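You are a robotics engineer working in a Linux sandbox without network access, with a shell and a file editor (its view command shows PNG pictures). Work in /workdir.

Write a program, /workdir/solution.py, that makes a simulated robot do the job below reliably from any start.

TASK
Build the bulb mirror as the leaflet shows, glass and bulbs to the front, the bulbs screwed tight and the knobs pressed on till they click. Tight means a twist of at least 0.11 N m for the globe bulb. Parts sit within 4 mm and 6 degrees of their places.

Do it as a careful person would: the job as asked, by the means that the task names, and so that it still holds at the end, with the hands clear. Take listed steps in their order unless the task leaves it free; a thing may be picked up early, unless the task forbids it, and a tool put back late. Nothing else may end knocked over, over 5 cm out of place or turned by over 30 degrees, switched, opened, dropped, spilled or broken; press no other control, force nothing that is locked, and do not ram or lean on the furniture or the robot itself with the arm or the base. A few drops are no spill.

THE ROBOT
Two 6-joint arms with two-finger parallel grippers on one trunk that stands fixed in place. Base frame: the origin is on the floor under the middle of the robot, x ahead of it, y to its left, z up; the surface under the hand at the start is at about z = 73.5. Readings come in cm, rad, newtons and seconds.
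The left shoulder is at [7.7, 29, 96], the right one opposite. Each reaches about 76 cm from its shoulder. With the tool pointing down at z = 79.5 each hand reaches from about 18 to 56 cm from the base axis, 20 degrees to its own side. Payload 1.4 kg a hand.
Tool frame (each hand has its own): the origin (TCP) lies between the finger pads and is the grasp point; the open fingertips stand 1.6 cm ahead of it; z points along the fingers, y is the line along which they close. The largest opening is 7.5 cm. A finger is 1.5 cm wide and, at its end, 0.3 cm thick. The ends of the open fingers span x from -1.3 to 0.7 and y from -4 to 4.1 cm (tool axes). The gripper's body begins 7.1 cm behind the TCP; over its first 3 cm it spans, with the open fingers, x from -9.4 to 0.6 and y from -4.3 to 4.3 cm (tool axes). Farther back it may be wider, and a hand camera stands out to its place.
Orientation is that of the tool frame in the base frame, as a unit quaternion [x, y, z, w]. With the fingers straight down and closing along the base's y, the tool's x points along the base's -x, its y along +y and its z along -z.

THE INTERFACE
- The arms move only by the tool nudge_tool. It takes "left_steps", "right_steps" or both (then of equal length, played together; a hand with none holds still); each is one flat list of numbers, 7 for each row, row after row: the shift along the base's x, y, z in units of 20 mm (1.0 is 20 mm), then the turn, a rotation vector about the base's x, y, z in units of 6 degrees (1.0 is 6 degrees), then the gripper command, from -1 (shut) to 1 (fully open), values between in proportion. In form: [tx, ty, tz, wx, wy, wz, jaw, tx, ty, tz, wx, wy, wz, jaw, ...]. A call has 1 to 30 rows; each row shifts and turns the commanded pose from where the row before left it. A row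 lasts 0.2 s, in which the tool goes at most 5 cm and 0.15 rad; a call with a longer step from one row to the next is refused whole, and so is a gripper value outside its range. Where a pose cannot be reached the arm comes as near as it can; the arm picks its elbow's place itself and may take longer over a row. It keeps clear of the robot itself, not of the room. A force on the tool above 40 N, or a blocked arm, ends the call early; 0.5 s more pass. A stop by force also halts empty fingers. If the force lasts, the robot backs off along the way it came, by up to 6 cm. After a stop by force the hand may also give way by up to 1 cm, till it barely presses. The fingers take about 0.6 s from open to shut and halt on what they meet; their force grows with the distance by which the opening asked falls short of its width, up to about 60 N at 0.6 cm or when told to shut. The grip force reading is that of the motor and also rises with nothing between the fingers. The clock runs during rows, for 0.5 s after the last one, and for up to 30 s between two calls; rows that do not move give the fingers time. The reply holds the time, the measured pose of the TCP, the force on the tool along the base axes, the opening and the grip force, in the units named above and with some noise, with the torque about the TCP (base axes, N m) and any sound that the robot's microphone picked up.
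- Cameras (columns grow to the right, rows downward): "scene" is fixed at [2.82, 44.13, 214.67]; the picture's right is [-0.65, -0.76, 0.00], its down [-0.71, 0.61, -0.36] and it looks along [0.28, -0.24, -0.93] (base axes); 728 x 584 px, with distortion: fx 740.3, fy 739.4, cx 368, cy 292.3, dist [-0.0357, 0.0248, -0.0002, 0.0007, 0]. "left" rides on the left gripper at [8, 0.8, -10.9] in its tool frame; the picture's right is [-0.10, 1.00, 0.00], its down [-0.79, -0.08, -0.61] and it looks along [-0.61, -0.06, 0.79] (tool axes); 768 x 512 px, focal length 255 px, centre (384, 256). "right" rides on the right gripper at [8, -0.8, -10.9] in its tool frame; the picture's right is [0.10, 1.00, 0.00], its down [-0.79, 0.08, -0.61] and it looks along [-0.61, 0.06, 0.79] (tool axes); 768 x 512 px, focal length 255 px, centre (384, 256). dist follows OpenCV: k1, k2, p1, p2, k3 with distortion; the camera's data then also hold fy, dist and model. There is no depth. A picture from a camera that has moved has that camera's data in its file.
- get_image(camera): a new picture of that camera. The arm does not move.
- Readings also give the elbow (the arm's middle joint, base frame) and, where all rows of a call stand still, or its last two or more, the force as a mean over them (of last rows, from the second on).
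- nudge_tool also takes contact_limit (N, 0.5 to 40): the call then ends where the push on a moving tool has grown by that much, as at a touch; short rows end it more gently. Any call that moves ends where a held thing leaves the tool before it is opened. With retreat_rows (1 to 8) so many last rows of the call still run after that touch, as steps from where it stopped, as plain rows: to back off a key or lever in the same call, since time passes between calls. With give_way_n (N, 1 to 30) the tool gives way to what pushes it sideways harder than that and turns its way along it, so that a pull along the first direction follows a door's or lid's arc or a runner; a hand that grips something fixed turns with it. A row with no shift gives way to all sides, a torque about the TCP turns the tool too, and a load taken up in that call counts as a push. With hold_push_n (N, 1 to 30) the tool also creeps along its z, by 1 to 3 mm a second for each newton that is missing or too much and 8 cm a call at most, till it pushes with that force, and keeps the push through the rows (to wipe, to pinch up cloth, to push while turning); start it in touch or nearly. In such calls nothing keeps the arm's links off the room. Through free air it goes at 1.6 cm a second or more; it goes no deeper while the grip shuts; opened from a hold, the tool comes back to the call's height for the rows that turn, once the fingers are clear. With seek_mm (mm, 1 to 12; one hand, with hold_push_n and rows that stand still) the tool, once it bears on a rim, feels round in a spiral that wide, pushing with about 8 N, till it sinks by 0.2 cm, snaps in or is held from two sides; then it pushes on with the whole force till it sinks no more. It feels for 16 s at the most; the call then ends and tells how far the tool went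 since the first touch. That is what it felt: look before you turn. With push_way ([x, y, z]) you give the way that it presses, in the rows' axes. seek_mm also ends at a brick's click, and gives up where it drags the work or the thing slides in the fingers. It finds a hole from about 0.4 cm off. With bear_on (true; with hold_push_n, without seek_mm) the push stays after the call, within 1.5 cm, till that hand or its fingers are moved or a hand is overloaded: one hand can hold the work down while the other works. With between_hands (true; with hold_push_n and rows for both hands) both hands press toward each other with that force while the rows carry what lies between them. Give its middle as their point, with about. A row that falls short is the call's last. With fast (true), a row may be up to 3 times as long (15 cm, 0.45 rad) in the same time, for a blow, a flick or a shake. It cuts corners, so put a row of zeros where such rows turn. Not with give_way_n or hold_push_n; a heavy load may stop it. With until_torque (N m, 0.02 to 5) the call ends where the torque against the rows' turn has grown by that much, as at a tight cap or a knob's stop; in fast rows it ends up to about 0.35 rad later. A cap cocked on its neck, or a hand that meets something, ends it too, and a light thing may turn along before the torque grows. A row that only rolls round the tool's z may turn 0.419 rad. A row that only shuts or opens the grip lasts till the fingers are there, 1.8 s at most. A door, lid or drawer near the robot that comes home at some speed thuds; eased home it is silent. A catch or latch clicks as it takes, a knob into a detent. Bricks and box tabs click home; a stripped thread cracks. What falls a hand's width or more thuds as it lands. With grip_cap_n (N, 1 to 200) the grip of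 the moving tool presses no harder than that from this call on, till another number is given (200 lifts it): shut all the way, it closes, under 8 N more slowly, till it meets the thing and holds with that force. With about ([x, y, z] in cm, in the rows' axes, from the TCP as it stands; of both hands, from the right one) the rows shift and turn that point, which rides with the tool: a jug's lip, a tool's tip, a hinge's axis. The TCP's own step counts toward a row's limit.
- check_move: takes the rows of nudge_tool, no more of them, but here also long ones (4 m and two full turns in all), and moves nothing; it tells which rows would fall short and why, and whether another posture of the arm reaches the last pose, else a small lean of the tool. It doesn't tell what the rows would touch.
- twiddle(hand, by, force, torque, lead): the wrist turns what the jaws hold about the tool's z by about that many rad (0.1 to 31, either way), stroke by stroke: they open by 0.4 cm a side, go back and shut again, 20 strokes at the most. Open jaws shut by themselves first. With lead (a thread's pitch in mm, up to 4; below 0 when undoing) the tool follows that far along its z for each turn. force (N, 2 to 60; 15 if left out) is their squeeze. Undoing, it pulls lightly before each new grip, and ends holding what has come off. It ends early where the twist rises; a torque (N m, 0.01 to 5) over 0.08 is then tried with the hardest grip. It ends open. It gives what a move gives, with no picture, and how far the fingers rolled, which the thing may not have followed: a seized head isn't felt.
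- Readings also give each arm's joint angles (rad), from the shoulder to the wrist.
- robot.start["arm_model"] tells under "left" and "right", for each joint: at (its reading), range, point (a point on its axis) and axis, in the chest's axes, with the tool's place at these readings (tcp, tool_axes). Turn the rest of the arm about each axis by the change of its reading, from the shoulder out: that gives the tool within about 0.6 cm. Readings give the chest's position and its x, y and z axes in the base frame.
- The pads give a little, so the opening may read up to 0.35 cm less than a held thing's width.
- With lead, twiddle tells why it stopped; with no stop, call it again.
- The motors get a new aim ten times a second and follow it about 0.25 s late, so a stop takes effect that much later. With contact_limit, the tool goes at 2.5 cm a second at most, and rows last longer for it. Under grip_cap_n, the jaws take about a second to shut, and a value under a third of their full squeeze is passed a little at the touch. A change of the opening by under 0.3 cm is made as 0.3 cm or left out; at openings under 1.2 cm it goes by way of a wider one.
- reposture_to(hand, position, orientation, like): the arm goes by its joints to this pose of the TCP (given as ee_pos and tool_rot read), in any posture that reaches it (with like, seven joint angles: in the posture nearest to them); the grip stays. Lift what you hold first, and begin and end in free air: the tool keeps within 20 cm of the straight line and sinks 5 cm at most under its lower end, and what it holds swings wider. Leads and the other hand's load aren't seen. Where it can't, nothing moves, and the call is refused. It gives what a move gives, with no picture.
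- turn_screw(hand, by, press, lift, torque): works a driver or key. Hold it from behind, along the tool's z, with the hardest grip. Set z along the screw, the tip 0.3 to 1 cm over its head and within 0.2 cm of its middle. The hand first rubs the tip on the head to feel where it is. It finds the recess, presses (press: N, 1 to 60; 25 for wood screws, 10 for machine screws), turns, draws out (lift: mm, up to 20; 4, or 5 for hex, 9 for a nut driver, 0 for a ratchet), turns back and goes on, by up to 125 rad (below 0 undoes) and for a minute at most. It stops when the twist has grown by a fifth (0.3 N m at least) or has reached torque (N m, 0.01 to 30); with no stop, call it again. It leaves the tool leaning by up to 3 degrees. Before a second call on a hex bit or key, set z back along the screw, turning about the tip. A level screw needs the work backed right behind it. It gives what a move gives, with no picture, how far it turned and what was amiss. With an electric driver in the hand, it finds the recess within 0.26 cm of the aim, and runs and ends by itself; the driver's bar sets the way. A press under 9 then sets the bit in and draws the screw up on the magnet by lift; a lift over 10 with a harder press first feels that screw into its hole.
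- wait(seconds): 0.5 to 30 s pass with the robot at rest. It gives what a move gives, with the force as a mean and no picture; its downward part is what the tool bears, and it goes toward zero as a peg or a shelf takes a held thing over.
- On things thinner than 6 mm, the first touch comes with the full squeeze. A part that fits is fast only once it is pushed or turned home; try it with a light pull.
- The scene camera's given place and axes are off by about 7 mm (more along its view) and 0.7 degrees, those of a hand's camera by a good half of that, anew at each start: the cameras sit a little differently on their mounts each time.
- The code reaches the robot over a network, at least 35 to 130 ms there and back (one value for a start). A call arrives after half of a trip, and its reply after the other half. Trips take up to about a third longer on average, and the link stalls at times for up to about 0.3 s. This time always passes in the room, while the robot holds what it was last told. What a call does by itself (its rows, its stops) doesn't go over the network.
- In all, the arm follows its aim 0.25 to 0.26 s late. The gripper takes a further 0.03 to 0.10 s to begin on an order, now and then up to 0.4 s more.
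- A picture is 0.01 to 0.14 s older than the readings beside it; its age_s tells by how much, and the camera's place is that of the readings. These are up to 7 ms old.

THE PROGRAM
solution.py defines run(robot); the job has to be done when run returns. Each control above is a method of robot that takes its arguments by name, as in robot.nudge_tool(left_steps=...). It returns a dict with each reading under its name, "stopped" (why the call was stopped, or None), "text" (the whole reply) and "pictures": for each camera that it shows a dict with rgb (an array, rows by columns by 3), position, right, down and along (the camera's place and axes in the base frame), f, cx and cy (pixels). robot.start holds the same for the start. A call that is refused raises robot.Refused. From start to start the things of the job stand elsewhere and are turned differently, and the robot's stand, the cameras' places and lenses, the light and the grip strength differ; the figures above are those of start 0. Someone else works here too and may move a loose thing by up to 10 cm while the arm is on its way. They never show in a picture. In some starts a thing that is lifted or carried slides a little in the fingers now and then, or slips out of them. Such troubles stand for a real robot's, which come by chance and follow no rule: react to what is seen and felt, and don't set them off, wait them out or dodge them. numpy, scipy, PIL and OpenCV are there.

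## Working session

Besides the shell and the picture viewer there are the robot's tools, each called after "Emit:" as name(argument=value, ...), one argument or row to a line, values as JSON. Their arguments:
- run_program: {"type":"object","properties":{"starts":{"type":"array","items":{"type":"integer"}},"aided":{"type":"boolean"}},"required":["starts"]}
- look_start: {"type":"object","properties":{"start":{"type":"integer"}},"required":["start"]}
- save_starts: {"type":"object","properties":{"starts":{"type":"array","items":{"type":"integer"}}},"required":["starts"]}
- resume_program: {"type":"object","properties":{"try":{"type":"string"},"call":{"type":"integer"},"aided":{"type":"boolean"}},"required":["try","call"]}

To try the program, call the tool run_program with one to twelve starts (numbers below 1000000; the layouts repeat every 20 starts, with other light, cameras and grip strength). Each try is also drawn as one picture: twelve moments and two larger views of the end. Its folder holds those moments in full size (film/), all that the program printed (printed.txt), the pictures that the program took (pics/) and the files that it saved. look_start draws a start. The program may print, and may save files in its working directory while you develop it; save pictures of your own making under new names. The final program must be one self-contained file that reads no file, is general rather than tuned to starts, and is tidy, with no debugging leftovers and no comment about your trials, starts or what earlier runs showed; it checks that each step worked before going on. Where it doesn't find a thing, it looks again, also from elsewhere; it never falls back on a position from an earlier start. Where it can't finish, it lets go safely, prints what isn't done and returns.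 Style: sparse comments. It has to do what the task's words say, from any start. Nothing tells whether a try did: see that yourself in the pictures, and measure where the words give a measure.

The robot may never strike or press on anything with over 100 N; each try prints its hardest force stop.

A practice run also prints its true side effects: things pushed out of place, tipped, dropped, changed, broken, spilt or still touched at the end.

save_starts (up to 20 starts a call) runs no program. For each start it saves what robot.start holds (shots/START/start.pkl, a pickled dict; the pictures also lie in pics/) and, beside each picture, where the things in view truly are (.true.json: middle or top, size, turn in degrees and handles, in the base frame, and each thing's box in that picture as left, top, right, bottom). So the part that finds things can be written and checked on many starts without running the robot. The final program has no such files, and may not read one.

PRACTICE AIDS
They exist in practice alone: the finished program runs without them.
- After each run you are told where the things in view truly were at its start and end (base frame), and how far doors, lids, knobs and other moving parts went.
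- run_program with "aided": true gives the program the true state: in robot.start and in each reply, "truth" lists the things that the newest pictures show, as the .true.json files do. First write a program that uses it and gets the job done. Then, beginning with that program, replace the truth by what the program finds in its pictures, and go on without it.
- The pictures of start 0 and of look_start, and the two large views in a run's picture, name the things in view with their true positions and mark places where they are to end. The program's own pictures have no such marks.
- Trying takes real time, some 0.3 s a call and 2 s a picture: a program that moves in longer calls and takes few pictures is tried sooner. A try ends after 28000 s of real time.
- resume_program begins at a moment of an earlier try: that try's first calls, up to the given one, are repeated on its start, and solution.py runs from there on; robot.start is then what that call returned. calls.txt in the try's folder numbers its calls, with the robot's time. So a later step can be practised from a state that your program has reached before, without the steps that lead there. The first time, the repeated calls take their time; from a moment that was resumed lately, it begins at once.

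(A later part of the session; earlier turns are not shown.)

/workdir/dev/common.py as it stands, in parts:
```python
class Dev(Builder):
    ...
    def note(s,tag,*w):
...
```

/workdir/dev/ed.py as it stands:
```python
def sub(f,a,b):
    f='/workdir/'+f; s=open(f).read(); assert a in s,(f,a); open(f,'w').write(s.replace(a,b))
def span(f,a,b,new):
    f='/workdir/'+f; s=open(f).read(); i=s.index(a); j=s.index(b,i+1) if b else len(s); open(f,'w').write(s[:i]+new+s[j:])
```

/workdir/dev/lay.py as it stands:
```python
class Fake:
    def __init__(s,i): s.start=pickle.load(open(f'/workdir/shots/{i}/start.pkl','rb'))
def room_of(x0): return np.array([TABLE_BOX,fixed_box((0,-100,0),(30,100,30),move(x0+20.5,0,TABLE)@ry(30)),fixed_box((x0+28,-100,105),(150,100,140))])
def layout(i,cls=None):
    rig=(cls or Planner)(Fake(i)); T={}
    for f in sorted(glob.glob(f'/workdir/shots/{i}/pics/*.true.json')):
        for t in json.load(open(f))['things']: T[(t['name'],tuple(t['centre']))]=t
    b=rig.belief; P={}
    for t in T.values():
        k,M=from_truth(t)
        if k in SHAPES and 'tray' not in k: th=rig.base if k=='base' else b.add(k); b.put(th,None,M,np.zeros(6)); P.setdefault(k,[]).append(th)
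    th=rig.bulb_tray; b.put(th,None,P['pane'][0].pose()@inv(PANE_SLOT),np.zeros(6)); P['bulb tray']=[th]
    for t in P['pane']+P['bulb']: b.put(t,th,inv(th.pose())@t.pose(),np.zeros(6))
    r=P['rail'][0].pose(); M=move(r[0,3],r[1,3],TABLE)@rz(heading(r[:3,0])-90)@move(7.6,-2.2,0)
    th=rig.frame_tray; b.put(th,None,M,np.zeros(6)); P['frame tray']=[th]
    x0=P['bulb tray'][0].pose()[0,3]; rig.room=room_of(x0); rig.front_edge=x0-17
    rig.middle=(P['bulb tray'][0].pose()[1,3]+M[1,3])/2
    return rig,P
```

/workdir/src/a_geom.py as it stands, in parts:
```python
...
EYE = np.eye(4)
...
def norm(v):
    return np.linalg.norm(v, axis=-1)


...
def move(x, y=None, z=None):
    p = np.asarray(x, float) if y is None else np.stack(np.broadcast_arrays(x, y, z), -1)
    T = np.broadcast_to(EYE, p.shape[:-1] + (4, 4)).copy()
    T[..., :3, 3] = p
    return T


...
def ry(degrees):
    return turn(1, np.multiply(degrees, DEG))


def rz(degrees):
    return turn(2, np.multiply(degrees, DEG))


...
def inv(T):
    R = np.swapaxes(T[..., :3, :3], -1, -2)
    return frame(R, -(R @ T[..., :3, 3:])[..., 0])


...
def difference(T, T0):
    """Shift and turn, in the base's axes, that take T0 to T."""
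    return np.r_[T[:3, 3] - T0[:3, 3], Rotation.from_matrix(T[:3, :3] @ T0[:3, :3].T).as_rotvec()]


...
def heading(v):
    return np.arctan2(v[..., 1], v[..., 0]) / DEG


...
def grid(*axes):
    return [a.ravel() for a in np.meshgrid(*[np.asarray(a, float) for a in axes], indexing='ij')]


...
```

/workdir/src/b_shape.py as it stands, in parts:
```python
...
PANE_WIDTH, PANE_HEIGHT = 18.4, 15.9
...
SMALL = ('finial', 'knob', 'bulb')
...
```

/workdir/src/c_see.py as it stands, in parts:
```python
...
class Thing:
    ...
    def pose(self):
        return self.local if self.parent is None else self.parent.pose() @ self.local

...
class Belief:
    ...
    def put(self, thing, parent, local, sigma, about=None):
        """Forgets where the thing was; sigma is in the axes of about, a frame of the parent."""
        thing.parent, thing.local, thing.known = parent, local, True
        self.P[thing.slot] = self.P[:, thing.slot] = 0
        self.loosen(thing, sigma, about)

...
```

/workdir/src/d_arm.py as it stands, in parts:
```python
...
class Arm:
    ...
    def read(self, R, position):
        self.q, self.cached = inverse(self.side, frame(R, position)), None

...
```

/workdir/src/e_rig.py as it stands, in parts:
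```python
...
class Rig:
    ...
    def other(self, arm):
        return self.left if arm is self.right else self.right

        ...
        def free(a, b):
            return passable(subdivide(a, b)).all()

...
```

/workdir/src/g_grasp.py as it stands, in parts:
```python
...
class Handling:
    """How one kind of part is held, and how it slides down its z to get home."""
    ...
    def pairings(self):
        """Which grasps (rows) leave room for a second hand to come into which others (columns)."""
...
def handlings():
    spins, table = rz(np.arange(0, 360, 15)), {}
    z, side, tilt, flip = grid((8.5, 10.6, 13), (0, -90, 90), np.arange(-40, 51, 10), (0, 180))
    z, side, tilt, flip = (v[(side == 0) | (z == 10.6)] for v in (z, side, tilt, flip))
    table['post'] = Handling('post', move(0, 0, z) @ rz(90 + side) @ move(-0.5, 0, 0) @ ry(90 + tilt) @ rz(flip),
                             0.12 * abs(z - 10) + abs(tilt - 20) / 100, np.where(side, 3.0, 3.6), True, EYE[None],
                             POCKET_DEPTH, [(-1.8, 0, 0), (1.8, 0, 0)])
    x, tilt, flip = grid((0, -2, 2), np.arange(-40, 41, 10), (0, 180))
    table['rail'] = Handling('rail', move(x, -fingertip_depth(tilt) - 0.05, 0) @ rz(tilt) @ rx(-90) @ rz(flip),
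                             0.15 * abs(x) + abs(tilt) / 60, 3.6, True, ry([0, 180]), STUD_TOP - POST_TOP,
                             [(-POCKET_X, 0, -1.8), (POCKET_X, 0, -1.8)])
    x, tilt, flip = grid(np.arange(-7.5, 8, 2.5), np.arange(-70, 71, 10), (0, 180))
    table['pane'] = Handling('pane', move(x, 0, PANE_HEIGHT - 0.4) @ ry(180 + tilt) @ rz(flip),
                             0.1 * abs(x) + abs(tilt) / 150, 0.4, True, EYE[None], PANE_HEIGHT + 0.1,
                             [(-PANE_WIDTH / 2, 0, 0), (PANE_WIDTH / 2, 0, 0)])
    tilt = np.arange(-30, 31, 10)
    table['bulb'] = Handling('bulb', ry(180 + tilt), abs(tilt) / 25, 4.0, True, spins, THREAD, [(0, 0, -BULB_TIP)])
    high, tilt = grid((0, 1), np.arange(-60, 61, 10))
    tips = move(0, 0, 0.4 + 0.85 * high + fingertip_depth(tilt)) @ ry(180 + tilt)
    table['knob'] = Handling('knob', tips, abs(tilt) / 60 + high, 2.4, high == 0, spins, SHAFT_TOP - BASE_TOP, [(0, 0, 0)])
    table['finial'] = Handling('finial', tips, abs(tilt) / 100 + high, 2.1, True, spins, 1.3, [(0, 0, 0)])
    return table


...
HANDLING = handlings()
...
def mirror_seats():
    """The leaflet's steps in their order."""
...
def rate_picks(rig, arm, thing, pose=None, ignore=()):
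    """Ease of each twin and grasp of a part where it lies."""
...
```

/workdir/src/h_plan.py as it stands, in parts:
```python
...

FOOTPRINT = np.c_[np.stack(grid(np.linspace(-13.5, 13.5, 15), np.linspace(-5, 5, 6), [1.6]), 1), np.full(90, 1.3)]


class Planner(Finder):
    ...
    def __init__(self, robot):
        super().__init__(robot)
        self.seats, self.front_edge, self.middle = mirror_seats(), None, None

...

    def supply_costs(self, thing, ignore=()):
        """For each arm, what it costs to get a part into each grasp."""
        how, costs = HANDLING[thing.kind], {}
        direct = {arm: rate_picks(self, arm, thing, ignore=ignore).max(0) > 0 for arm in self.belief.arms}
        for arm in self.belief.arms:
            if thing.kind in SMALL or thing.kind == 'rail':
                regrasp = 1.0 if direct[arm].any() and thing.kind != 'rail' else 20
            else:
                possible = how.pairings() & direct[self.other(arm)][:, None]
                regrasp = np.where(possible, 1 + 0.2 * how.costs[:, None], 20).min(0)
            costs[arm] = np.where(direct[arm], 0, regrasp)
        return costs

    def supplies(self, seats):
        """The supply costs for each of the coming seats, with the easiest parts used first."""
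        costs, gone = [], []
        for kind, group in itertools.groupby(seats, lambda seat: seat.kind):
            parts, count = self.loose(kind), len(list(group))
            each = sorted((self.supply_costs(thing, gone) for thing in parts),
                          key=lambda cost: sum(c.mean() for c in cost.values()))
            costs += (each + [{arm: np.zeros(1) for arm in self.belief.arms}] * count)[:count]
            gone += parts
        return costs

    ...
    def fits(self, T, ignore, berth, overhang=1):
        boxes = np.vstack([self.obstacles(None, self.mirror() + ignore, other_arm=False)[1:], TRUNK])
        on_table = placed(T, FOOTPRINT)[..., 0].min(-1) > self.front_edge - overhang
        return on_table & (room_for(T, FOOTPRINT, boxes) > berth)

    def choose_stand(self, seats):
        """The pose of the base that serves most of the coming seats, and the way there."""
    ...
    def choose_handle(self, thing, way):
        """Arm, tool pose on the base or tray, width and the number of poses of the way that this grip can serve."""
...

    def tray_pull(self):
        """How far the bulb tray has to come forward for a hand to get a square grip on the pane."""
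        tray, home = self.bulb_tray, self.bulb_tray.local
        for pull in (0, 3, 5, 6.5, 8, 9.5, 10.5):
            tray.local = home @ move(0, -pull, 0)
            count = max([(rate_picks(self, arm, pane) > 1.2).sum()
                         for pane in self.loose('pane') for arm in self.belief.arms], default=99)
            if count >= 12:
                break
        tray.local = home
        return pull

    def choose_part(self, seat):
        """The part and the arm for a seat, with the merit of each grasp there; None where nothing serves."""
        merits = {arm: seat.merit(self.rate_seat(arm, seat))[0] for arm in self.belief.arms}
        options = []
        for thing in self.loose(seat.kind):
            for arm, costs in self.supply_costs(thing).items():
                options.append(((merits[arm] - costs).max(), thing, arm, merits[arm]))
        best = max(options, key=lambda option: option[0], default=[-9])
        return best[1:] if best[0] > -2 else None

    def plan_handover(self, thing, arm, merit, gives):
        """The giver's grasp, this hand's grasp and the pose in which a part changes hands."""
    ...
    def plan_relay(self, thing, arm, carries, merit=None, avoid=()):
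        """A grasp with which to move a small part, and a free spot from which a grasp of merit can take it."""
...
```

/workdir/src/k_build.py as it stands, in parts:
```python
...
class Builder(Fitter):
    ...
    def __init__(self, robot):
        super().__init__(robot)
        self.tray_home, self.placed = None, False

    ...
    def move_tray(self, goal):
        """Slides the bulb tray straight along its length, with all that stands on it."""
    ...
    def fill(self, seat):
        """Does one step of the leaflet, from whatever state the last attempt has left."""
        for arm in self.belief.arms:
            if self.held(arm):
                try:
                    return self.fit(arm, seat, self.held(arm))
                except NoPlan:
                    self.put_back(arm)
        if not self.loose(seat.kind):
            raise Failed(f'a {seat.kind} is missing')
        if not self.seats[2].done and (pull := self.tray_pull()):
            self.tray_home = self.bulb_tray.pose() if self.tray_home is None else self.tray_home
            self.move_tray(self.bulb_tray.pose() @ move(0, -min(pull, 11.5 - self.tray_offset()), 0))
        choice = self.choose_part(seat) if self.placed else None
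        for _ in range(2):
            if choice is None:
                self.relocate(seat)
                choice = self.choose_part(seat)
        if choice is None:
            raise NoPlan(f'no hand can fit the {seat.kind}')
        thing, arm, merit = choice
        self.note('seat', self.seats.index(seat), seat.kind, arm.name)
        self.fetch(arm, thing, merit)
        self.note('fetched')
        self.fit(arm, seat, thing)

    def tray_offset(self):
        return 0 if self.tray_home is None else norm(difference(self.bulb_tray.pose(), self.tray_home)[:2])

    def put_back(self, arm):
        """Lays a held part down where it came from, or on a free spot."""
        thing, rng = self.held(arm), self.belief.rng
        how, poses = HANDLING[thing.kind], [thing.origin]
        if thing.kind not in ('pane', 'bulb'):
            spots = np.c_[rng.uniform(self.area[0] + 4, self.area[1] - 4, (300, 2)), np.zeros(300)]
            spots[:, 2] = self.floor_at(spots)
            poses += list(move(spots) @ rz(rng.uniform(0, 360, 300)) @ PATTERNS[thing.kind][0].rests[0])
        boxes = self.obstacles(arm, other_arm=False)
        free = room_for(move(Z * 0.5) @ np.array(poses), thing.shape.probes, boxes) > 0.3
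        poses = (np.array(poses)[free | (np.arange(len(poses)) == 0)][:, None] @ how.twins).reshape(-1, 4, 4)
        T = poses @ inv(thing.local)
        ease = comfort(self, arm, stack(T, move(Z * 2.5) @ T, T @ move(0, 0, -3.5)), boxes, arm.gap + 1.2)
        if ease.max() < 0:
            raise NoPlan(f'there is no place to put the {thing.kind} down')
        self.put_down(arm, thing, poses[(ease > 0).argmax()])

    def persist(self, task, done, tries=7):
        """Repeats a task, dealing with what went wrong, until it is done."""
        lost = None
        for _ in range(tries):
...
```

```bash
cd /workdir; cat src/c_see.py; cat dev/aid.py dev/dbg.py dev/common.py dev/x9.py dev/mk.sh dev/lib.py dev/ed.py
```

```text
# ---------------------------------------------------------------- pictures

FOCAL, CENTRE = 254.8, np.array([383.5, 255.5])


def nominal_mount(side):
    along = unit([-0.609, -0.06 * side, 0.791])
    right = unit([-0.0975 * side, 0.995, 0])
    right = unit(right - along * (along @ right))
    return frame(np.array([right, np.cross(along, right), along]).T, (8.02, 0.8 * side, -10.96))


def project(camera, points):
    local = (points - camera[:3, 3]) @ camera[:3, :3]
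    return local[..., :2] / np.maximum(local[..., 2:], 0.5) * FOCAL + CENTRE, local[..., 2]


def sample(image, uv):
    count = uv.size // 2
    flat = np.zeros((count // 1000 + 1) * 2000, np.float32)
    flat[:uv.size] = uv.ravel()
    out = cv2.remap(image, flat.reshape(-1, 1000, 2), None, cv2.INTER_LINEAR, borderMode=cv2.BORDER_REPLICATE)
    return out.reshape((-1,) + image.shape[2:])[:count].reshape(uv.shape[:-1] + image.shape[2:])


def hand_mask(mount, gap):
    mask = np.zeros((512, 768), np.uint8)
    tip = [(0.7, 0, 1.6), (0.7, 0.3, 1.6), (-1.3, 0, 1.6), (0.7, 0.67, -1.4), (0.7, 0, -1.4), (-3.2, 0, -1.4)]
    root = tip[3:] + [(0.7, 2.4, -5.1), (0.7, 2.5, -7.3), (0.7, 0, -7.3), (-8, 0, -6)]
    body = [(0.9, 4.5, -6.5), (0.9, 4.5, -10), (-2, 3, -16), (0.9, -4.5, -6.5), (0.9, -4.5, -10), (-2, -3, -16)]
    hulls = [(np.array(part) + Y * gap / 2) * (1, sign, 1) for part in (tip, root) for sign in (-1, 1)]
    for hull in hulls + [np.array(body)]:
        cv2.fillConvexPoly(mask, cv2.convexHull(project(mount, hull)[0].astype(np.int32)), 255)
    mask = cv2.dilate(mask, np.ones((7, 7)))
    mask[:3] = mask[-3:] = mask[:, :3] = mask[:, -3:] = 255
    return mask


def blocked(eye, points, boxes, pad):
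    """Which points lie behind one of the boxes (rows: rotation, centre, half size, rounding)."""
    R, centre, half, rounding = boxes[:, :9].reshape(-1, 3, 3), boxes[:, 9:12], boxes[:, 12:15], boxes[:, 15]
    length = norm(points - eye)
    ray = unit(points - eye) @ R + 1e-9
    start = (eye - centre)[:, None] @ R
    reach = (half + (rounding + pad)[:, None])[:, None]
    a, b = (-reach - start) / ray, (reach - start) / ray
    enter, leave = np.minimum(a, b).max(2), np.maximum(a, b).min(2)
    nearest = start - ray * (ray * start).sum(2, keepdims=True)
    inside = norm(nearest) < (norm(half) + rounding + pad)[:, None]
    deep = np.where(half.any(1)[:, None], enter, -(ray * start).sum(2) - 0.5 * rounding[:, None])
    return (inside & (enter < leave) & (leave > 0) & (deep < length - np.maximum(0.1, 4 * pad)[:, None])).any(0)


class View:
    """One picture of a hand camera."""

    def __init__(self, arm, rgb):
        self.arm, self.rgb, self.camera, self.matches = arm, rgb, None, {}
        self.image = cv2.GaussianBlur(np.sqrt(rgb.astype(np.float32) + 8) * 16, (0, 0), 0.6)
        self.mask = hand_mask(arm.mount, arm.gap)
        self.fields, self.tints = {}, None

    def tint(self, index):
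        """How white, how warm or how dark each pixel is, whatever the light."""
        if self.tints is None:
            r, g, b = cv2.split(np.log(cv2.GaussianBlur(self.rgb.astype(np.float32), (0, 0), 0.9) + 12))
            self.tints = np.min([r, g, b], 0), (r + g) / 2 - b, cv2.dilate(-np.max([r, g, b], 0), np.ones((3, 3)))
        return self.tints[index]

    def field(self, blur):
        """Edge strength and doubled edge angle, as a vector for each pixel."""
        if not self.fields:
            grey = self.image.mean(2, keepdims=True)
            image = grey + 2 * (self.image - grey)
            gx, gy = (cv2.Sobel(image, -1, *d) / 8 for d in ((1, 0), (0, 1)))
            v = np.stack([(gx * gx - gy * gy).mean(2), 2 * (gx * gy).mean(2)], 2)
            self.fields[0] = v / (norm(v) + 30)[..., None]
        if blur not in self.fields:
            self.fields[blur] = cv2.GaussianBlur(self.fields[0], (0, 0), blur)
        return self.fields[blur]

    def peaks(self, uv, normal, reach):
        """Offsets and strengths of the image's edges along the normals."""
        s = np.arange(-reach - 1, reach + 1.01, 0.5)
        along = normal[:, ::-1] * (-1, 1)
        spots = uv[:, None, None] + s[:, None, None] * normal[:, None, None]
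        profile = sample(self.image, spots + np.arange(-1.5, 2)[:, None] * along[:, None, None]).mean(2)
        step = profile[:, 2:] - profile[:, :-2]
        grey = step.mean(2)
        size = np.sqrt(grey ** 2 + 4 * ((step - grey[..., None]) ** 2).mean(2))
        a, b, c = size[:, :-2], size[:, 1:-1], size[:, 2:]
        strength = b * ((b >= a) & (b > c))
        offset = s[2:-2] + np.clip(0.25 * (a - c) / np.minimum(a - 2 * b + c, -1e-6), -0.3, 0.3)
        best = np.argsort(-strength, 1)[:, :4]
        strength = np.take_along_axis(strength, best, 1)
        return np.take_along_axis(offset, best, 1), strength ** 2 / (strength ** 2 + 30)


class Outline:
    """The edges of a shape as a camera, given in the shape's frame, should see them."""

    def __init__(self, rows, camera):
        P = rows[:, :3]
        self.uv, depth = project(camera, P)
        self.normal = unit((np.cross(P - camera[:3, 3], rows[:, 3:6]) @ camera[:3, :3])[:, :2])
        slope = (self.uv - CENTRE) / FOCAL
        pull = (camera[:3, :2].T - slope[:, :, None] * camera[:3, 2]) * (FOCAL / depth)[:, None, None]
        self.flow = np.concatenate([pull, np.cross(P[:, None], pull)], 2)
        self.J = (self.normal[:, :, None] * self.flow).sum(1)
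        pixels = norm(project(camera, P + rows[:, 3:6] * rows[:, 7:8])[0] - self.uv)
        group = rows[:, 8].astype(int)
        # Points of one edge share their errors, so an edge counts as few measurements.
        length = np.bincount(group, pixels)[group] + 1e-9
        self.count = rows[:, 6] * pixels / length * 3 * length / (length + 25)
        self.weight = rows[:, 6] * pixels / np.sqrt(1 + length / 40)
        self.noise = 0.4 ** 2 + (0.02 * FOCAL / depth) ** 2


def coarse_guesses(view, outline, root, rng):
    """Twists, in units of the prior's root, that put the outline on edges of the picture."""
    pick = rng.choice(len(outline.uv), 90, p=outline.weight / outline.weight.sum())
    flow, (nx, ny) = outline.flow[pick] @ root, outline.normal[pick].T
    doubled = np.stack([nx * nx - ny * ny, 2 * nx * ny], 1)
    scale = np.sqrt((flow ** 2).sum(1).mean(0))
    guesses = rng.normal(size=(2500, 6)) * 1.25
    for blur, keep in ((3.0, 60), (2.0, 40), (1.2, 40)):
        spots = outline.uv[pick] + (flow @ guesses.T).transpose(2, 0, 1)
        score = (sample(view.field(blur), spots) * doubled).sum(2).mean(1)
        best = guesses[np.argsort(-score * np.exp(-0.012 * (guesses ** 2).sum(1)))[:keep]]
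        guesses = np.repeat(best, 25, 0) + rng.normal(size=(keep * 25, 6)) * np.minimum(0.6 * blur / scale, 0.5)
    chosen = []
    for guess in best:
        if all(norm((guess - other) * scale) > 4 for other in chosen):
            chosen.append(guess)
    return chosen[:4]


def refine(view, rows, camera, root, guess, widths):
    """Fits the edges from one guess; gives the score, the twist and the picture's information on it."""
    for width in widths:
        outline = Outline(rows, inv(exp6(root @ guess)) @ camera)
        offset, strength = view.peaks(outline.uv, outline.normal, np.ceil(2.2 * width))
        J, start, index = outline.J @ root, guess, np.arange(len(rows))
        for sigma in width * np.array([1, 0.85, 0.7, 0.6]):
            fit = strength * np.exp(-0.5 * ((offset - (J @ (guess - start))[:, None]) / sigma) ** 2)
            best = fit.argmax(1)
            trust, target = fit[index, best], offset[index, best] + J @ start
            w = trust * outline.count / outline.noise
            guess = np.linalg.solve(J.T @ (J * w[:, None]) + np.eye(6), J.T @ (w * target))
    evidence = outline.J.T @ (w * target)
    score = trust @ outline.weight / outline.weight.sum()
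    return score, guess, outline.J.T @ (outline.J * w[:, None]), evidence


# ---------------------------------------------------------------- what is known

class Thing:
    """A part or tray, placed in the frame of a hand, of another thing or of the robot's base."""

    def __init__(self, kind, shape=None):
        self.kind, self.shape = kind, shape or SHAPES[kind]
        self.parent, self.local, self.origin, self.slot, self.known = None, EYE, EYE, None, False

    def pose(self):
        return self.local if self.parent is None else self.parent.pose() @ self.local

    def jacobian(self, size):
        H = np.zeros((6, size)) if self.parent is None else self.parent.jacobian(size)
        H[:, self.slot] += adjoint(self.pose())
        return H

    def correct(self, d):
        self.local = self.local @ exp6(d)

    def boxes(self, T=None):
        T, solids = self.pose() if T is None else T, self.shape.solids
        return np.c_[np.tile(T[:3, :3].ravel(), (len(solids), 1)), apply(T, solids[:, :3]), solids[:, 3:]]


class Belief:
    """One Kalman filter over the errors of both arms and the poses of all things."""

    def __init__(self):
        self.P, self.arms, self.things = np.zeros((0, 0)), [], []
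        self.rng = np.random.default_rng(1)

    def enrol(self, member, sigma):
        size = len(self.P)
        member.slot = slice(size, size + len(sigma))
        self.P = np.pad(self.P, (0, len(sigma)))
        self.P[member.slot, member.slot] = np.diag(np.square(sigma))

    def add(self, kind, shape=None):
        thing = Thing(kind, shape)
        self.enrol(thing, np.zeros(6))
        self.things.append(thing)
        return thing

    def put(self, thing, parent, local, sigma, about=None):
        """Forgets where the thing was; sigma is in the axes of about, a frame of the parent."""
        thing.parent, thing.local, thing.known = parent, local, True
        self.P[thing.slot] = self.P[:, thing.slot] = 0
        self.loosen(thing, sigma, about)

    def loosen(self, thing, sigma, about=None):
        A = adjoint(inv(thing.local) @ (move(thing.local[:3, 3]) if about is None else about)) * sigma
        self.P[thing.slot, thing.slot] += A @ A.T

    def respin(self, thing, twin):
        """Swaps a thing's pose for one that looks the same."""
        A = adjoint(inv(twin))
        thing.local = thing.local @ twin
        self.P[thing.slot] = A @ self.P[thing.slot]
        self.P[:, thing.slot] = self.P[:, thing.slot] @ A.T

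    def doubt(self, thing, other, point):
        """Covariance of a point of a thing against another thing or a hand."""
        H = thing.jacobian(len(self.P)) - other.jacobian(len(self.P))
        H = H[:3] + np.cross(H[3:].T, point).T
        return H @ self.P @ H.T

    def relative(self, thing, arm):
        """How the state moves the thing against the arm's camera, in the thing's frame."""
        size = len(self.P)
        return adjoint(inv(thing.pose())) @ (thing.jacobian(size) - arm.camera_jacobian(size))

    def update(self, H, information, evidence):
        PH = self.P @ H.T
        gain = PH @ np.linalg.inv(np.eye(len(H)) + information @ H @ PH)
        step = gain @ evidence
        self.P -= gain @ information @ PH.T
        self.P = (self.P + self.P.T) / 2
        for member in self.arms + self.things:
            member.correct(step[member.slot])

    def visible(self, view, thing):
        arm, T = view.arm, thing.pose()
        camera = arm.camera()
        eye = camera[:3, 3]
        rows = thing.shape.edges(apply(inv(T), eye))
        points = apply(T, rows[:, :3])
        uv, depth = project(camera, points)
        keep = (depth > 2) & (depth < 70) & (abs(uv - CENTRE) < CENTRE - 3).all(1)
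        if thing.kind == 'fingers':
            return rows[keep]
        keep &= (sample(view.mask, uv) == 0) & (points[:, 2] > TABLE + TRAY_FLOOR + 0.25)
        if keep.any():
            parts = [(t.boxes(), -0.12 if t is thing else -0.08 if t.parent is thing or t is thing.parent else 0.08)
                     for t in self.things if t.known]
            parts += [(other.boxes(), 0.2) for other in self.arms if other is not arm]
            pad = np.concatenate([np.full(len(boxes), pad) for boxes, pad in parts])
            keep[keep] = ~blocked(eye, points[keep], np.vstack([boxes for boxes, _ in parts]), pad)
        return rows[keep]

    def match(self, view, thing):
        """Best fit of a thing in a picture, or None where too little of it is in view."""
        rows = self.visible(view, thing)
        if len(rows) < 10:
            return None
        camera = inv(thing.pose()) @ view.arm.camera()
        outline = Outline(rows, camera)
        if outline.weight.sum() < 18:
            return None
        H = self.relative(thing, view.arm)
        S = H @ self.P @ H.T + np.diag(spread(0.003, 0.01) ** 2)
        L = np.linalg.cholesky(S)
        flow = outline.flow.reshape(-1, 6) @ L
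        root = L @ np.linalg.eigh(flow.T @ flow)[1]
        doubt = np.sqrt((flow ** 2).sum(1).mean())
        guesses = [np.zeros(6)] + (coarse_guesses(view, outline, root, self.rng) if doubt > 1.3 else [])
        fits = [refine(view, rows, camera, root, guess, (2.6, 1.6)) for guess in guesses]
        score, guess, information, evidence = max(fits, key=lambda f: f[0] * np.exp(-0.008 * f[1] @ f[1]))
        return Match(score, norm(guess), doubt, outline.weight.sum(), root @ guess, (H, information, evidence))

    def observe(self, view, things=None):
        """Corrects the belief by a picture; gives each thing's match."""
        camera, matches = view.arm.camera(), {}

        def rank(thing):
            return np.trace(self.P[thing.slot, thing.slot][:3, :3]) + 0.05 / (1 + len(thing.shape.probes))

        for thing in sorted(things or [t for t in self.things if t.known and t.kind != 'fingers'], key=rank):
            if norm(thing.pose()[:3, 3] - camera[:3, 3]) < 65 and (found := self.match(view, thing)):
                matches[thing] = found
                if found.good:
                    self.update(*found.measurement)
        view.camera = view.arm.camera()
        return matches


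class Match:
    def __init__(self, score, surprise, doubt, size, twist, measurement):
        self.score, self.surprise, self.doubt, self.size = score, surprise, doubt, size
        self.twist, self.measurement = twist, measurement
        self.good = score > 0.4 and surprise < 5.5
import os
os.environ["OMP_NUM_THREADS"]=os.environ["OPENBLAS_NUM_THREADS"]="1"
LIE=rx(-90)
def from_truth(t):
    n=t['name'].split()[-1]; c=np.array(t['centre']); R=rz(t['yaw']); z0=t['foot_top_z'][0]
    if n=='tray': return ('bulb tray' if 'bulb' in t['name'] else 'frame tray'),move(c[0],c[1],73.5)@R
    if n=='post': return n,move(c[0],c[1],c[2]-0.65)@R@move(0,-11.55,0)@LIE
    if n=='rail': return n,move(c[0],c[1],c[2]-0.65)@R@LIE
    if n=='bulb': return n,move(c[0],c[1],78.48)
    return n,move(c[0],c[1],z0)@R
def draw(b,view,k=1,things=None):
    im=cv2.resize(view.rgb[:,:,::-1],None,fx=k,fy=k,interpolation=cv2.INTER_CUBIC).copy()
    for t in things or b.things:
        if not t.known: continue
        rows=b.visible(view,t)
        for u in project(view.arm.camera(),apply(t.pose(),rows[:,:3]))[0]: cv2.circle(im,(int((u[0]+.5)*k),int((u[1]+.5)*k)),0 if k<2 else 1,(0,0,255),-1)
    return im
def tile(ims,cols,f='/workdir/v/a.png'):
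    H=max(i.shape[0] for i in ims); W=max(i.shape[1] for i in ims); ims=[cv2.copyMakeBorder(i,0,H-i.shape[0]+2,0,W-i.shape[1]+2,0) for i in ims]
    while len(ims)%cols: ims.append(ims[0]*0)
    cv2.imwrite(f,np.vstack([np.hstack(ims[k:k+cols]) for k in range(0,len(ims),cols)]))
import pickle,time,os
np.set_printoptions(precision=2,suppress=True,linewidth=200)
class Spy:
    """Counts calls and keeps the truth."""
    def __init__(s,robot):
        s.robot=robot; s.start=robot.start; s.Refused=robot.Refused; s.calls=0; s.pics=0; s.truth={}; s.note(robot.start); s.t0=time.time(); watchdog(s)
    def note(s,r):
        s.last=r.get('truth') or []
        for t in s.last: s.truth[(t['name'],round(t['centre'][0]),round(t['centre'][1]))]=t
    def __getattr__(s,name):
        f=getattr(s.robot,name)
        def call(**k):
            r=f(**k); s.calls+=1; s.note(r)
            with open('log.pkl','ab') as o: pickle.dump((s.calls,name,k,{a:b for a,b in r.items() if a not in('pictures','truth')}),o)
            if name!='get_image':
                ex=[l for l in r['text'].split('\n') if l and not l.startswith(('time_s','left_','right_','chest','left joints','right joints','stops so far'))]
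                if ex or r['stopped']: print(f'   !{s.calls}',r['stopped'],' | '.join(ex)[:400])
            return r
        return call
def snap(rig,view,tag=''):
    s=rig.robot; s.pics+=1; b=rig.belief
    cv2.imwrite(f'p{s.calls:04d}.jpg',view.rgb[:,:,::-1],[1,97])
    P=b.P; b.P=None; blob=pickle.dumps((b,b.arms.index(view.arm),P.astype(np.float32) if os.environ.get('FULL') else None)); b.P=P
    open(f'p{s.calls:04d}.pkl','wb').write(blob)
def brief(m): return ' '.join(f"{t.kind[:2]}{x.score:.2f}/{x.surprise:.0f}/{x.doubt:.0f}" for t,x in m.items())
import sys,types,__main__
class Pk(pickle.Pickler):
    def reducer_override(s,o):
        if isinstance(o,type) and globals().get(o.__name__) is o and o.__module__==__name__: return (eval,('__import__("sys").DEVG["%s"]'%o.__name__,))
        return NotImplemented
    def persistent_id(s,o):
        if isinstance(o,Shape):
            return next((k for k in SHAPES if SHAPES[k] is o),'knob')
        if isinstance(o,(Spy,View)): return 'none'
class Un(pickle.Unpickler):
    def persistent_load(s,k): return SHAPES.get(k)
sys.DEVG=globals()
def dump(o,f): Pk(open(f,'wb')).dump(o)
def load(f): return Un(open(f,'rb')).load()
def snap(rig,view):
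    s=rig.robot; s.pics+=1; b=rig.belief
    cv2.imwrite(f'p{s.calls:04d}.jpg',view.rgb[:,:,::-1],[1,97])
    P=b.P; b.P=np.diag(P).copy(); dump((b,view.arm,s.last),f'p{s.calls:04d}.pkl'); b.P=P
def checkpoint(rig,tag=''):
    r=rig.reply; rig.reply=None; dump((rig,rig.robot.calls),f'c{rig.robot.calls:04d}.pkl'); rig.reply=r; print('checkpoint',tag,rig.robot.calls,'t',r['time_s'])
def restore(robot,run,call):
    rig,n=load(f'/workdir/runs/{run}/c{call:04d}.pkl'); rig.robot=Spy(robot); rig.robot.calls=n; rig.reply=robot.start; rig.sounds=[]
    for a in rig.belief.arms: a.lead=getattr(a,'lead',np.zeros(6))
    return rig

def calls(run):
    f=open(__import__('glob').glob(f'/workdir/runs/{run}*')[0]+'/log.pkl','rb'); L=[]
    while 1:
        try: L.append(pickle.load(f))
        except EOFError: return L
import faulthandler,threading
LIMIT=1500
def watchdog(spy):
    def loop():
        last,t=-1,time.time()
        while 1:
            time.sleep(5)
            if spy.calls!=last: last,t=spy.calls,time.time()
            if time.time()-t>300 or time.time()-spy.t0>LIMIT:
                print('WATCHDOG',spy.calls,flush=True); faulthandler.dump_traceback(open('hang.txt','w')); os._exit(3)
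    threading.Thread(target=loop,daemon=True).start()

class Dev(Builder):
    def look(s,arm,things=None):
        v=super().look(arm,things); snap(s,v)
        print('  look',s.robot.calls,arm.name[0],brief(v.matches))
        return v
    def find(s,v,t):
        ok=super().find(v,t)
        if ok: print('  found',t.kind,t.pose()[:3,3],heading(t.pose()[:3,0]).round())
        return ok
    def note(s,tag,*w):
        if tag in('lined up','fetched','done','surveyed'): return checkpoint(s,tag)
        if tag=='overview': return snap(s,w[0])
        if tag=='trouble':
            import traceback; return print('TROUBLE',s.robot.calls,repr(w[0]),' < '.join(f.name for f in traceback.extract_tb(w[0].__traceback__)[:0:-1]))
        if len(w)<3 or not isinstance(w[1],Thing): return print(tag.upper() if tag in('seat','stand') else tag,*w)
        arm,thing,goal=w[:3]
        if tag=='grasp': d=log6(inv(goal)@arm.pose()); return print(tag,thing.kind,s.robot.calls,d[:3],d[3:]/DEG)
        d=log6(inv(goal)@thing.pose()); key=HANDLING[thing.kind].keys[0]; R=goal[:3,:3]
        sd=np.sqrt(np.diag(R.T@s.belief.doubt(thing,s.base,apply(thing.pose(),key))@R))
        print(tag,s.robot.calls,'d',d[:3],(d[3:]/DEG).round(1),'sd',(sd*10).round(1),'F',arm.force@R,'gap',arm.gap,*['%.1f'%v for v in w[3:]])
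def guarded(f):
    def run(robot):
        try: f(robot)
        except Exception:
            import traceback; print(traceback.format_exc()[-900:])
    return run
LIMIT=900
@guarded
def run(robot):
    s=Dev(Spy(robot)); s.survey(); checkpoint(s,'surveyed')
    print('missing',[t.kind for t in s.belief.things if not t.known])
#!/bin/bash
cd /workdir; cat src/[a-x]_*.py dev/aid.py dev/dbg.py dev/common.py dev/$1.py > solution.py; python -c "import ast;ast.parse(open('solution.py').read())"
import pickle,json,glob,sys,time
for _f in sorted(glob.glob('/workdir/src/[a-x]_*.py')): exec(compile(open(_f).read(),_f,'exec'))
np.set_printoptions(precision=2,suppress=True,linewidth=200)
exec(open('/workdir/dev/aid.py').read())
def sub(f,a,b):
    f='/workdir/'+f; s=open(f).read(); assert a in s,(f,a); open(f,'w').write(s.replace(a,b))
def span(f,a,b,new):
    f='/workdir/'+f; s=open(f).read(); i=s.index(a); j=s.index(b,i+1) if b else len(s); open(f,'w').write(s[:i]+new+s[j:])
```

```bash
cd /workdir; cat > dev/t.py <<'E'
exec(open('/workdir/dev/lib.py').read()); exec(open('/workdir/dev/lay.py').read())
how=HANDLING['pane']; G=how.grasps
tag=lambda k:'%g/%d%s'%(G[k,0,3],round(np.degrees(np.arctan2(-G[k,0,2],-G[k,2,2]))),'+' if G[k,1,1]>0 else '-')
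def summ(ok):
    d={}
    for k in np.flatnonzero(ok):
        x,r=tag(k).split('/'); d.setdefault(r,[]).append(float(x))
    return ' '.join('%s[%g..%g]'%(r,min(v),max(v)) for r,v in sorted(d.items(),key=lambda a:(a[0][-1],int(a[0][:-1]))))
for i in map(int,sys.argv[1:]):
    s,P=layout(i); home=s.bulb_tray.local; pane=P['pane'][0]
    print('layout',i,'pane',pane.pose()[:3,3],heading(pane.pose()[:3,1]).round(),'edge',s.front_edge.round(1),'mid',s.middle.round(1))
    for pull in (0,5,10.5):
        s.bulb_tray.local=home@move(0,-pull,0)
        for a in s.belief.arms: print('  ',pull,a.name[0],summ(rate_picks(s,a,pane).max(0)>0))
print('free',summ(s.seats[2].free[0]))
E
python dev/t.py 2 5 6 15
```

```text
layout 2 pane [ 51.8 -24.5  74.2] 0.0 edge 23.3 mid 8.0
   0 l -70+[-7.5..-7.5]
   0 r -20+[7.5..7.5] -10+[5..7.5] 0+[-5..7.5] 10+[-7.5..5] 20+[-7.5..2.5] 30+[-7.5..0] -20-[7.5..7.5] -10-[7.5..7.5] 0-[5..7.5] 10-[0..5] 20-[-7.5..2.5] 30-[-7.5..0] 40-[-7.5..-2.5] 50-[-2.5..-2.5]
   5 l -70+[-7.5..0] -60+[-7.5..-5]
   5 r -40+[7.5..7.5] -30+[2.5..7.5] -20+[-2.5..7.5] -10+[-7.5..7.5] 0+[-7.5..7.5] 10+[-7.5..7.5] 20+[-7.5..7.5] 30+[-7.5..7.5] 40+[2.5..5] 50+[2.5..2.5] -30-[2.5..7.5] -20-[0..7.5] -10-[-5..7.5] 0-[-7.5..7.5] 10-[-7.5..7.5] 20-[-7.5..7.5] 30-[-7.5..7.5] 40-[-7.5..5] 50-[-2.5..0] 60-[-2.5..-2.5]
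   10.5 l -70+[-7.5..0] -60+[-7.5..0] -50+[-7.5..-5]
   10.5 r -40+[5..7.5] -30+[0..7.5] -20+[-5..7.5] -10+[-7.5..7.5] 0+[-7.5..7.5] 10+[-7.5..7.5] 20+[-7.5..7.5] 30+[-7.5..7.5] 40+[2.5..7.5] 50+[2.5..5] -30-[-2.5..7.5] -20-[-5..7.5] -10-[-7.5..7.5] 0-[-7.5..7.5] 10-[-7.5..7.5] 20-[-7.5..7.5] 30-[-7.5..7.5] 40-[-7.5..7.5] 50-[-2.5..2.5] 60-[-2.5..-2.5]
layout 5 pane [ 47.6 -34.   74.2] -1.0 edge 19.1 mid -2.9
   0 l 
   0 r -50+[2.5..2.5] -40+[-2.5..7.5] -30+[-5..7.5] -20+[-7.5..7.5] -10+[-7.5..7.5] 0+[-7.5..7.5] 10+[-7.5..5] 20+[-7.5..0] 30+[-7.5..-2.5] -40-[-2.5..-2.5] -30-[-5..7.5] -20-[-7.5..7.5] -10-[-7.5..7.5] 0-[-7.5..7.5] 10-[-7.5..7.5] 20-[-7.5..2.5] 30-[-7.5..-2.5] 40-[-7.5..-5]
   5 l -70+[-7.5..-7.5]
   5 r -50+[0..2.5] -40+[-5..7.5] -30+[-7.5..7.5] -20+[-7.5..7.5] -10+[-7.5..7.5] 0+[-7.5..7.5] 10+[-7.5..7.5] 20+[-7.5..7.5] 30+[-7.5..2.5] -50-[-2.5..-2.5] -40-[-5..-2.5] -30-[-7.5..7.5] -20-[-7.5..7.5] -10-[-7.5..7.5] 0-[-7.5..7.5] 10-[-7.5..7.5] 20-[-7.5..7.5] 30-[-7.5..2.5] 40-[-7.5..-2.5]
   10.5 l -70+[-7.5..-2.5] -60+[-7.5..-5]
   10.5 r -50+[2.5..2.5] -40+[-2.5..7.5] -30+[-7.5..7.5] -20+[-7.5..7.5] -10+[-7.5..7.5] 0+[-7.5..7.5] 10+[-7.5..7.5] 20+[-7.5..7.5] 30+[-7.5..5] 40+[2.5..2.5] -50-[-5..-2.5] -40-[-7.5..-2.5] -30-[-7.5..7.5] -20-[-7.5..7.5] -10-[-7.5..7.5] 0-[-7.5..7.5] 10-[-7.5..7.5] 20-[-7.5..5] 30-[-7.5..2.5] 40-[-7.5..-2.5]
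layout 6 pane [ 61.8 -34.5  74.2] 0.0 edge 33.3 mid -2.2
   0 l 
   0 r 
   5 l 
   5 r 
   10.5 l 
   10.5 r -40+[2.5..7.5] -30+[0..7.5] -20+[-2.5..7.5] -10+[-7.5..5] 0+[-7.5..0] 10+[-7.5..-5] 20+[-7.5..-7.5] 30+[-7.5..-7.5] -30-[0..7.5] -20-[-2.5..7.5] -10-[-5..7.5] 0-[-7.5..7.5] 10-[-7.5..0] 20-[-7.5..-5] 30-[-7.5..-7.5]
layout 15 pane [ 56.8 -29.5  74.2] 0.0 edge 28.3 mid 3.1
   0 l 
   0 r 
   5 l 
   5 r -40+[7.5..7.5] -30+[5..7.5] -20+[2.5..7.5] -10+[0..7.5] 0+[-7.5..2.5] 10+[-7.5..0] 20+[-7.5..-2.5] 30+[-7.5..-5] -30-[5..7.5] -20-[2.5..7.5] -10-[2.5..7.5] 0-[0..7.5] 10-[-5..0] 20-[-7.5..-2.5] 30-[-7.5..-5] 40-[-7.5..-7.5]
   10.5 l -70+[-7.5..-5]
   10.5 r -40+[0..7.5] -30+[-2.5..7.5] -20+[-7.5..7.5] -10+[-7.5..7.5] 0+[-7.5..7.5] 10+[-7.5..7.5] 20+[-7.5..7.5] 30+[-7.5..2.5] -30-[-2.5..7.5] -20-[-5..7.5] -10-[-7.5..7.5] 0-[-7.5..7.5] 10-[-7.5..7.5] 20-[-7.5..7.5] 30-[-7.5..5] 40-[-7.5..0]
free -40+[-2.5..0] -30+[-5..0] -20+[-7.5..5] -10+[-7.5..2.5] 0+[-7.5..2.5] 10+[-7.5..-2.5] 20+[-5..-5] 30+[-5..-5] -30-[5..5] -20-[5..5] -10-[2.5..7.5] 0-[-2.5..7.5] 10-[-2.5..7.5] 20-[-5..7.5] 30-[0..5] 40-[0..2.5]
```

```bash
cd /workdir; cat > dev/t.py <<'E'
exec(open('/workdir/dev/ed.py').read())
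span('src/g_grasp.py',"    x, tilt, flip = grid(np.arange(-7.5, 8, 2.5), np.arange(-70","    tilt = np.arange(-30, 31, 10)",
'''    x, depth, tilt, flip = grid(np.arange(-7.5, 8, 2.5), (0.4, 2.0, 3.6), np.arange(-40, 41, 10), (0, 180))
    table['pane'] = Handling('pane', move(x, 0, PANE_HEIGHT - depth) @ ry(180 + tilt) @ rz(flip),
                             0.1 * abs(x) + abs(tilt) / 150 + depth / 20, 0.4, True, EYE[None], PANE_HEIGHT + 0.1,
                             [(-PANE_WIDTH / 2, 0, 0), (PANE_WIDTH / 2, 0, 0)])
''')
span('src/h_plan.py',"    def supply_costs(","    def supplies(",
'''    def tray_offset(self):
        return 0 if self.tray_home is None else norm(difference(self.bulb_tray.pose(), self.tray_home)[:2])

    def supply_costs(self, thing, ignore=(), pulls=PULLS):
        """For each arm, what it costs to get a part into each grasp; the pane may come forward with its tray."""
        how, tray, costs = HANDLING[thing.kind], self.bulb_tray, {arm: 20 for arm in self.belief.arms}
        home = tray.local
        for pull in pulls if thing.kind == 'pane' else [0]:
            if pull and pull + self.tray_offset() > PULLS[-1] + 1.5:
                continue
            tray.local = home @ move(0, -pull, 0)
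            ease = {arm: rate_picks(self, arm, thing, ignore=ignore).max(0) for arm in self.belief.arms}
            direct = {arm: np.where(ease[arm] > 0, np.maximum(1.4 - ease[arm], 0) / 2, 20) for arm in ease}
            for arm in self.belief.arms:
                if thing.kind in SMALL or thing.kind == 'rail':
                    regrasp = 1.0 + direct[arm].min() if thing.kind != 'rail' else 20
                else:
                    regrasp = np.where(how.pairings(), (1 + 0.2 * how.costs + direct[self.other(arm)])[:, None], 20).min(0)
                costs[arm] = np.minimum(costs[arm], np.minimum(direct[arm], regrasp) + (0.3 + pull / 40) * (pull > 0))
        tray.local = home
        return costs

''')
span('src/h_plan.py',"    def tray_pull(","    def choose_part(",
'''    def tray_pull(self, pane, arm, merit):
        """How far the bulb tray has to come forward for the pane to be gripped well."""
        return max(PULLS, key=lambda pull: (merit - self.supply_costs(pane, pulls=[pull])[arm]).max())

''')
sub('src/h_plan.py',"np.full(90, 1.3)]\n","np.full(90, 1.3)]\nPULLS = (0, 3, 5.5, 8, 10.5)\n")
sub('src/h_plan.py',"self.seats, self.front_edge, self.middle = mirror_seats(), None, None","self.seats, self.front_edge, self.middle, self.tray_home = mirror_seats(), None, None, None")
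sub('src/k_build.py',"self.tray_home, self.placed = None, False","self.placed = False")
span('src/k_build.py',"        if not self.seats[2].done and (pull","        choice = self.choose_part(seat) if","")
span('src/k_build.py',"    def tray_offset(","    def put_back(","")
sub('src/k_build.py',"""        self.note('seat', self.seats.index(seat), seat.kind, arm.name)
""","""        self.note('seat', self.seats.index(seat), seat.kind, arm.name)
        if seat.kind == 'pane' and (pull := self.tray_pull(thing, arm, merit)):
            self.tray_home = self.bulb_tray.pose() if self.tray_home is None else self.tray_home
            self.move_tray(self.bulb_tray.pose() @ move(0, -pull, 0))
""")
E
python dev/t.py; cat > dev/plan0.py <<'E'
exec(open('/workdir/dev/lib.py').read()); exec(open('/workdir/dev/lay.py').read())
f=lambda T:'(%.0f,%.0f|%.0f)'%(*T[:2,3],heading(T[:3,1]))
def plan(i):
    global s,P,seat,way
    t0=time.time(); s,P=layout(i); out=[f(s.base.pose())]; home=s.bulb_tray.local
    try:
        for k,seat in enumerate(s.seats):
            how=seat.how
            if k==3: s.bulb_tray.local=home
            for att in range(2):
                c=s.choose_part(seat) if (k or att) else None
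                if c: break
                way=s.choose_stand(s.seats[k:]); out.append('STAND'+f(way[-1])+('!' if not s.fits(way[2:],[],0.1,7).all() else ''))
                for _ in range(6):
                    if len(way)<2: break
                    a,G,w,n=s.choose_handle(s.base,way); out.append('d%s%d/%d'%(a.name[0],n,len(way))); s.base.local=way[n-1]; way=way[n-1:]
            thing,arm,merit=c
            if k==2 and (pull:=s.tray_pull(thing,arm,merit)):
                for t in P['knob']: s.belief.put(t,s.bulb_tray,inv(home)@t.pose(),np.zeros(6))
                way=home@move(0,np.linspace(0,-pull,12),0); a,G,w,n=s.choose_handle(s.bulb_tray,way); out.append('PULL%g%s%d'%(pull,a.name[0],n)); s.bulb_tray.local=way[-1]
            tag=seat.kind[:2]+arm.name[0].upper()+'%.1f'%merit.max(); ease=rate_picks(s,arm,thing).max(0)
            if (merit+np.where(ease>0,ease/2,-20)).max()<(-2 if thing.kind=='rail' else max(merit.max()-.5,-2)):
                if thing.kind in SMALL: g,T=s.plan_relay(thing,arm,ease-how.costs,merit); tag+='+relay'
                else:
                    try: a,b,T=s.plan_handover(thing,arm,merit,rate_picks(s,s.other(arm),thing).max(0)-how.costs); tag+='+hand'
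                    except NoPlan:
                        if (merit+np.where(ease>0,ease/2,-20)).max()<-2: raise
            out.append(tag); s.belief.put(thing,s.base,seat.local,np.zeros(6)); seat.thing=thing; seat.done=True
    except Failed as e: out.append('FAIL '+str(e))
    print(i,'%.0fs'%(time.time()-t0),' '.join(out),flush=True)
if __name__=='__main__':
    for i in map(int,sys.argv[1:]): plan(i)
E
(timeout 500 python dev/plan0.py 0 1 2 3 4 5 6 7 8 9 > /tmp/a.txt 2>&1 &  timeout 500 python dev/plan0.py 10 11 12 13 14 15 16 17 18 19 > /tmp/b.txt 2>&1; wait); cat /tmp/a.txt /tmp/b.txt
```

```text
0 8s (46,19|-81) STAND(48,18|-60) dl9/9 poR1.7+hand poL1.7 STAND(48,18|30) dl34/34 paL0.7+hand raL1.4 fiL1.4 fiL1.6 knL1.0 knL1.0 buR0.8 buR0.7 buR1.7 buR1.9 buR1.9 buR1.9
1 2s (35,12|114) STAND(43,11|20) dl36/36 poL1.7 poL1.7 FAIL no hand can move the bulb tray
2 4s (42,6|82) STAND(46,10|30) dl20/20 poL1.7 poL1.7 paL1.1+hand raL1.4 fiR1.3 fiL1.6 knL1.0 knR1.0 buR0.6 buR0.7 buR1.5 buR1.3 buR1.9 buR1.9
3 5s (34,1|-32) STAND(40,3|30) dl24/24 poL1.7 poL1.7 paL1.3+hand raL1.3 fiR1.5 fiL1.6 knL1.0 knR1.0+relay STAND(46,7|10) FAIL no hand can move the base
4 6s (35,15|-94) STAND(44,10|20) dl42/42 poL1.7 poL1.7 paL1.0+hand raL1.4 fiL1.4 fiL1.6 knL1.0 knL1.0+relay STAND(46,12|10) dl5/5 buR0.8 buR0.9 buR1.3 buR1.3 buR1.9 buR1.9
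5 6s (38,-2|-4) STAND(40,-3|-20) dr7/7 poL1.7 poL1.7 paR1.3 raL1.1 fiR1.6 fiL1.5 knL1.0 knR1.0+relay buR0.0 STAND(44,-3|-10) dl7/7 buR0.8 buR1.5 buR1.2 buR1.9 buR1.9
6 2s (53,-3|-79) STAND(52,-4|60) dr31/51 dl21/21 poR1.7+hand poR1.7+hand FAIL there is no place for the mirror from which a pane can be fitted
7 2s (52,9|-94) STAND(51,10|-50) dl17/17 poR1.7+hand FAIL there is no place for the mirror from which a post can be fitted
8 3s (50,1|-3) STAND(48,-0|60) dl24/24 poR1.7+hand poR1.7+hand PULL10.5r12 paL0.7+hand raL0.8 fiR1.3 fiL1.6 knR1.0 knR1.0 buR0.7 STAND(60,4|10) FAIL no hand can move the base
9 5s (46,12|14) STAND(49,13|-60) dr28/28 poR1.7+hand poL1.7 STAND(47,13|30) dl34/34 PULL3r12 paL1.1+hand raL1.2 fiL1.4 fiL1.6 knL1.0 knL1.0 buR0.8 buR0.7 buR1.5 buR1.5 buR1.9 buR1.9
10 8s (36,-3|-114) STAND(41,2|-10) dr39/39 poL1.7 poL1.7 paR0.4 raL1.1 fiR1.6 fiL1.6 knL1.0 knL1.0+relay buR0.0 STAND(45,2|-10) dl7/7 buR0.8 buR1.9 buR1.3 buR1.9 buR1.9
11 2s (35,8|-134) STAND(43,8|20) dl57/57 poL1.7 poL1.7 FAIL no hand can move the bulb tray
12 5s (42,5|-116) STAND(46,10|30) dl43/54 dl12/12 poL1.7 poL1.7 paL1.1+hand raL1.4 fiL1.3 fiL1.6 knL1.0 knL1.0+relay buR0.6 buR0.7 buR1.5 buR1.3 buR1.9 buR1.9
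13 7s (42,-4|120) STAND(44,3|20) dl37/37 poL1.7 poL1.7 PULL10.5r4 paL0.6+hand raL1.4 fiR1.4 fiL1.6 knL1.0 knR1.0+relay buR0.3 buR0.6 buR1.3 buR1.1 buR1.9 buR1.7
14 7s (36,-4|3) STAND(39,-5|-20) dr10/10 poL1.7 poL1.7 paR1.3 raL1.3 fiR1.6 fiL1.5 knL1.0 knR1.0+relay buR0.0 STAND(43,-1|-10) dl7/7 buR0.7 buR1.4 buR1.2 buR1.9 buR1.9
15 5s (45,4|142) STAND(45,5|20) dl45/45 poL1.7 poL1.7 PULL10.5r7 paL0.5+hand raL1.4 fiL1.3 fiL1.6 knR1.0 knR1.0 buR0.4 buR0.7 buR1.3 buR1.2 buR1.9 buR1.9
16 6s (35,2|-19) STAND(39,4|10) dl12/12 poL1.7 poL1.7 paL1.2+hand raL1.3 fiL1.4 fiL1.6 knL1.0 knR1.0+relay STAND(45,6|0) dl10/10 buR0.6 buR0.7 buR1.5 buR1.2 buR1.9 buR1.9
17 6s (36,-1|68) STAND(43,4|10) dl22/22 poL1.7 poL1.7 paL0.2+hand raL1.5 fiR1.5 fiL1.6 knL1.0 knR1.0+relay buR0.3 buR0.4 buR1.3 buR1.1 buR1.9 buR1.9
18 2s (56,18|-14) STAND(56,17|-20) dl4/4 poR1.7+hand FAIL there is no place for the mirror from which a post can be fitted
19 2s (35,12|72) STAND(43,11|20) dl20/20 poL1.7 poL1.7 FAIL no hand can move the bulb tray
```

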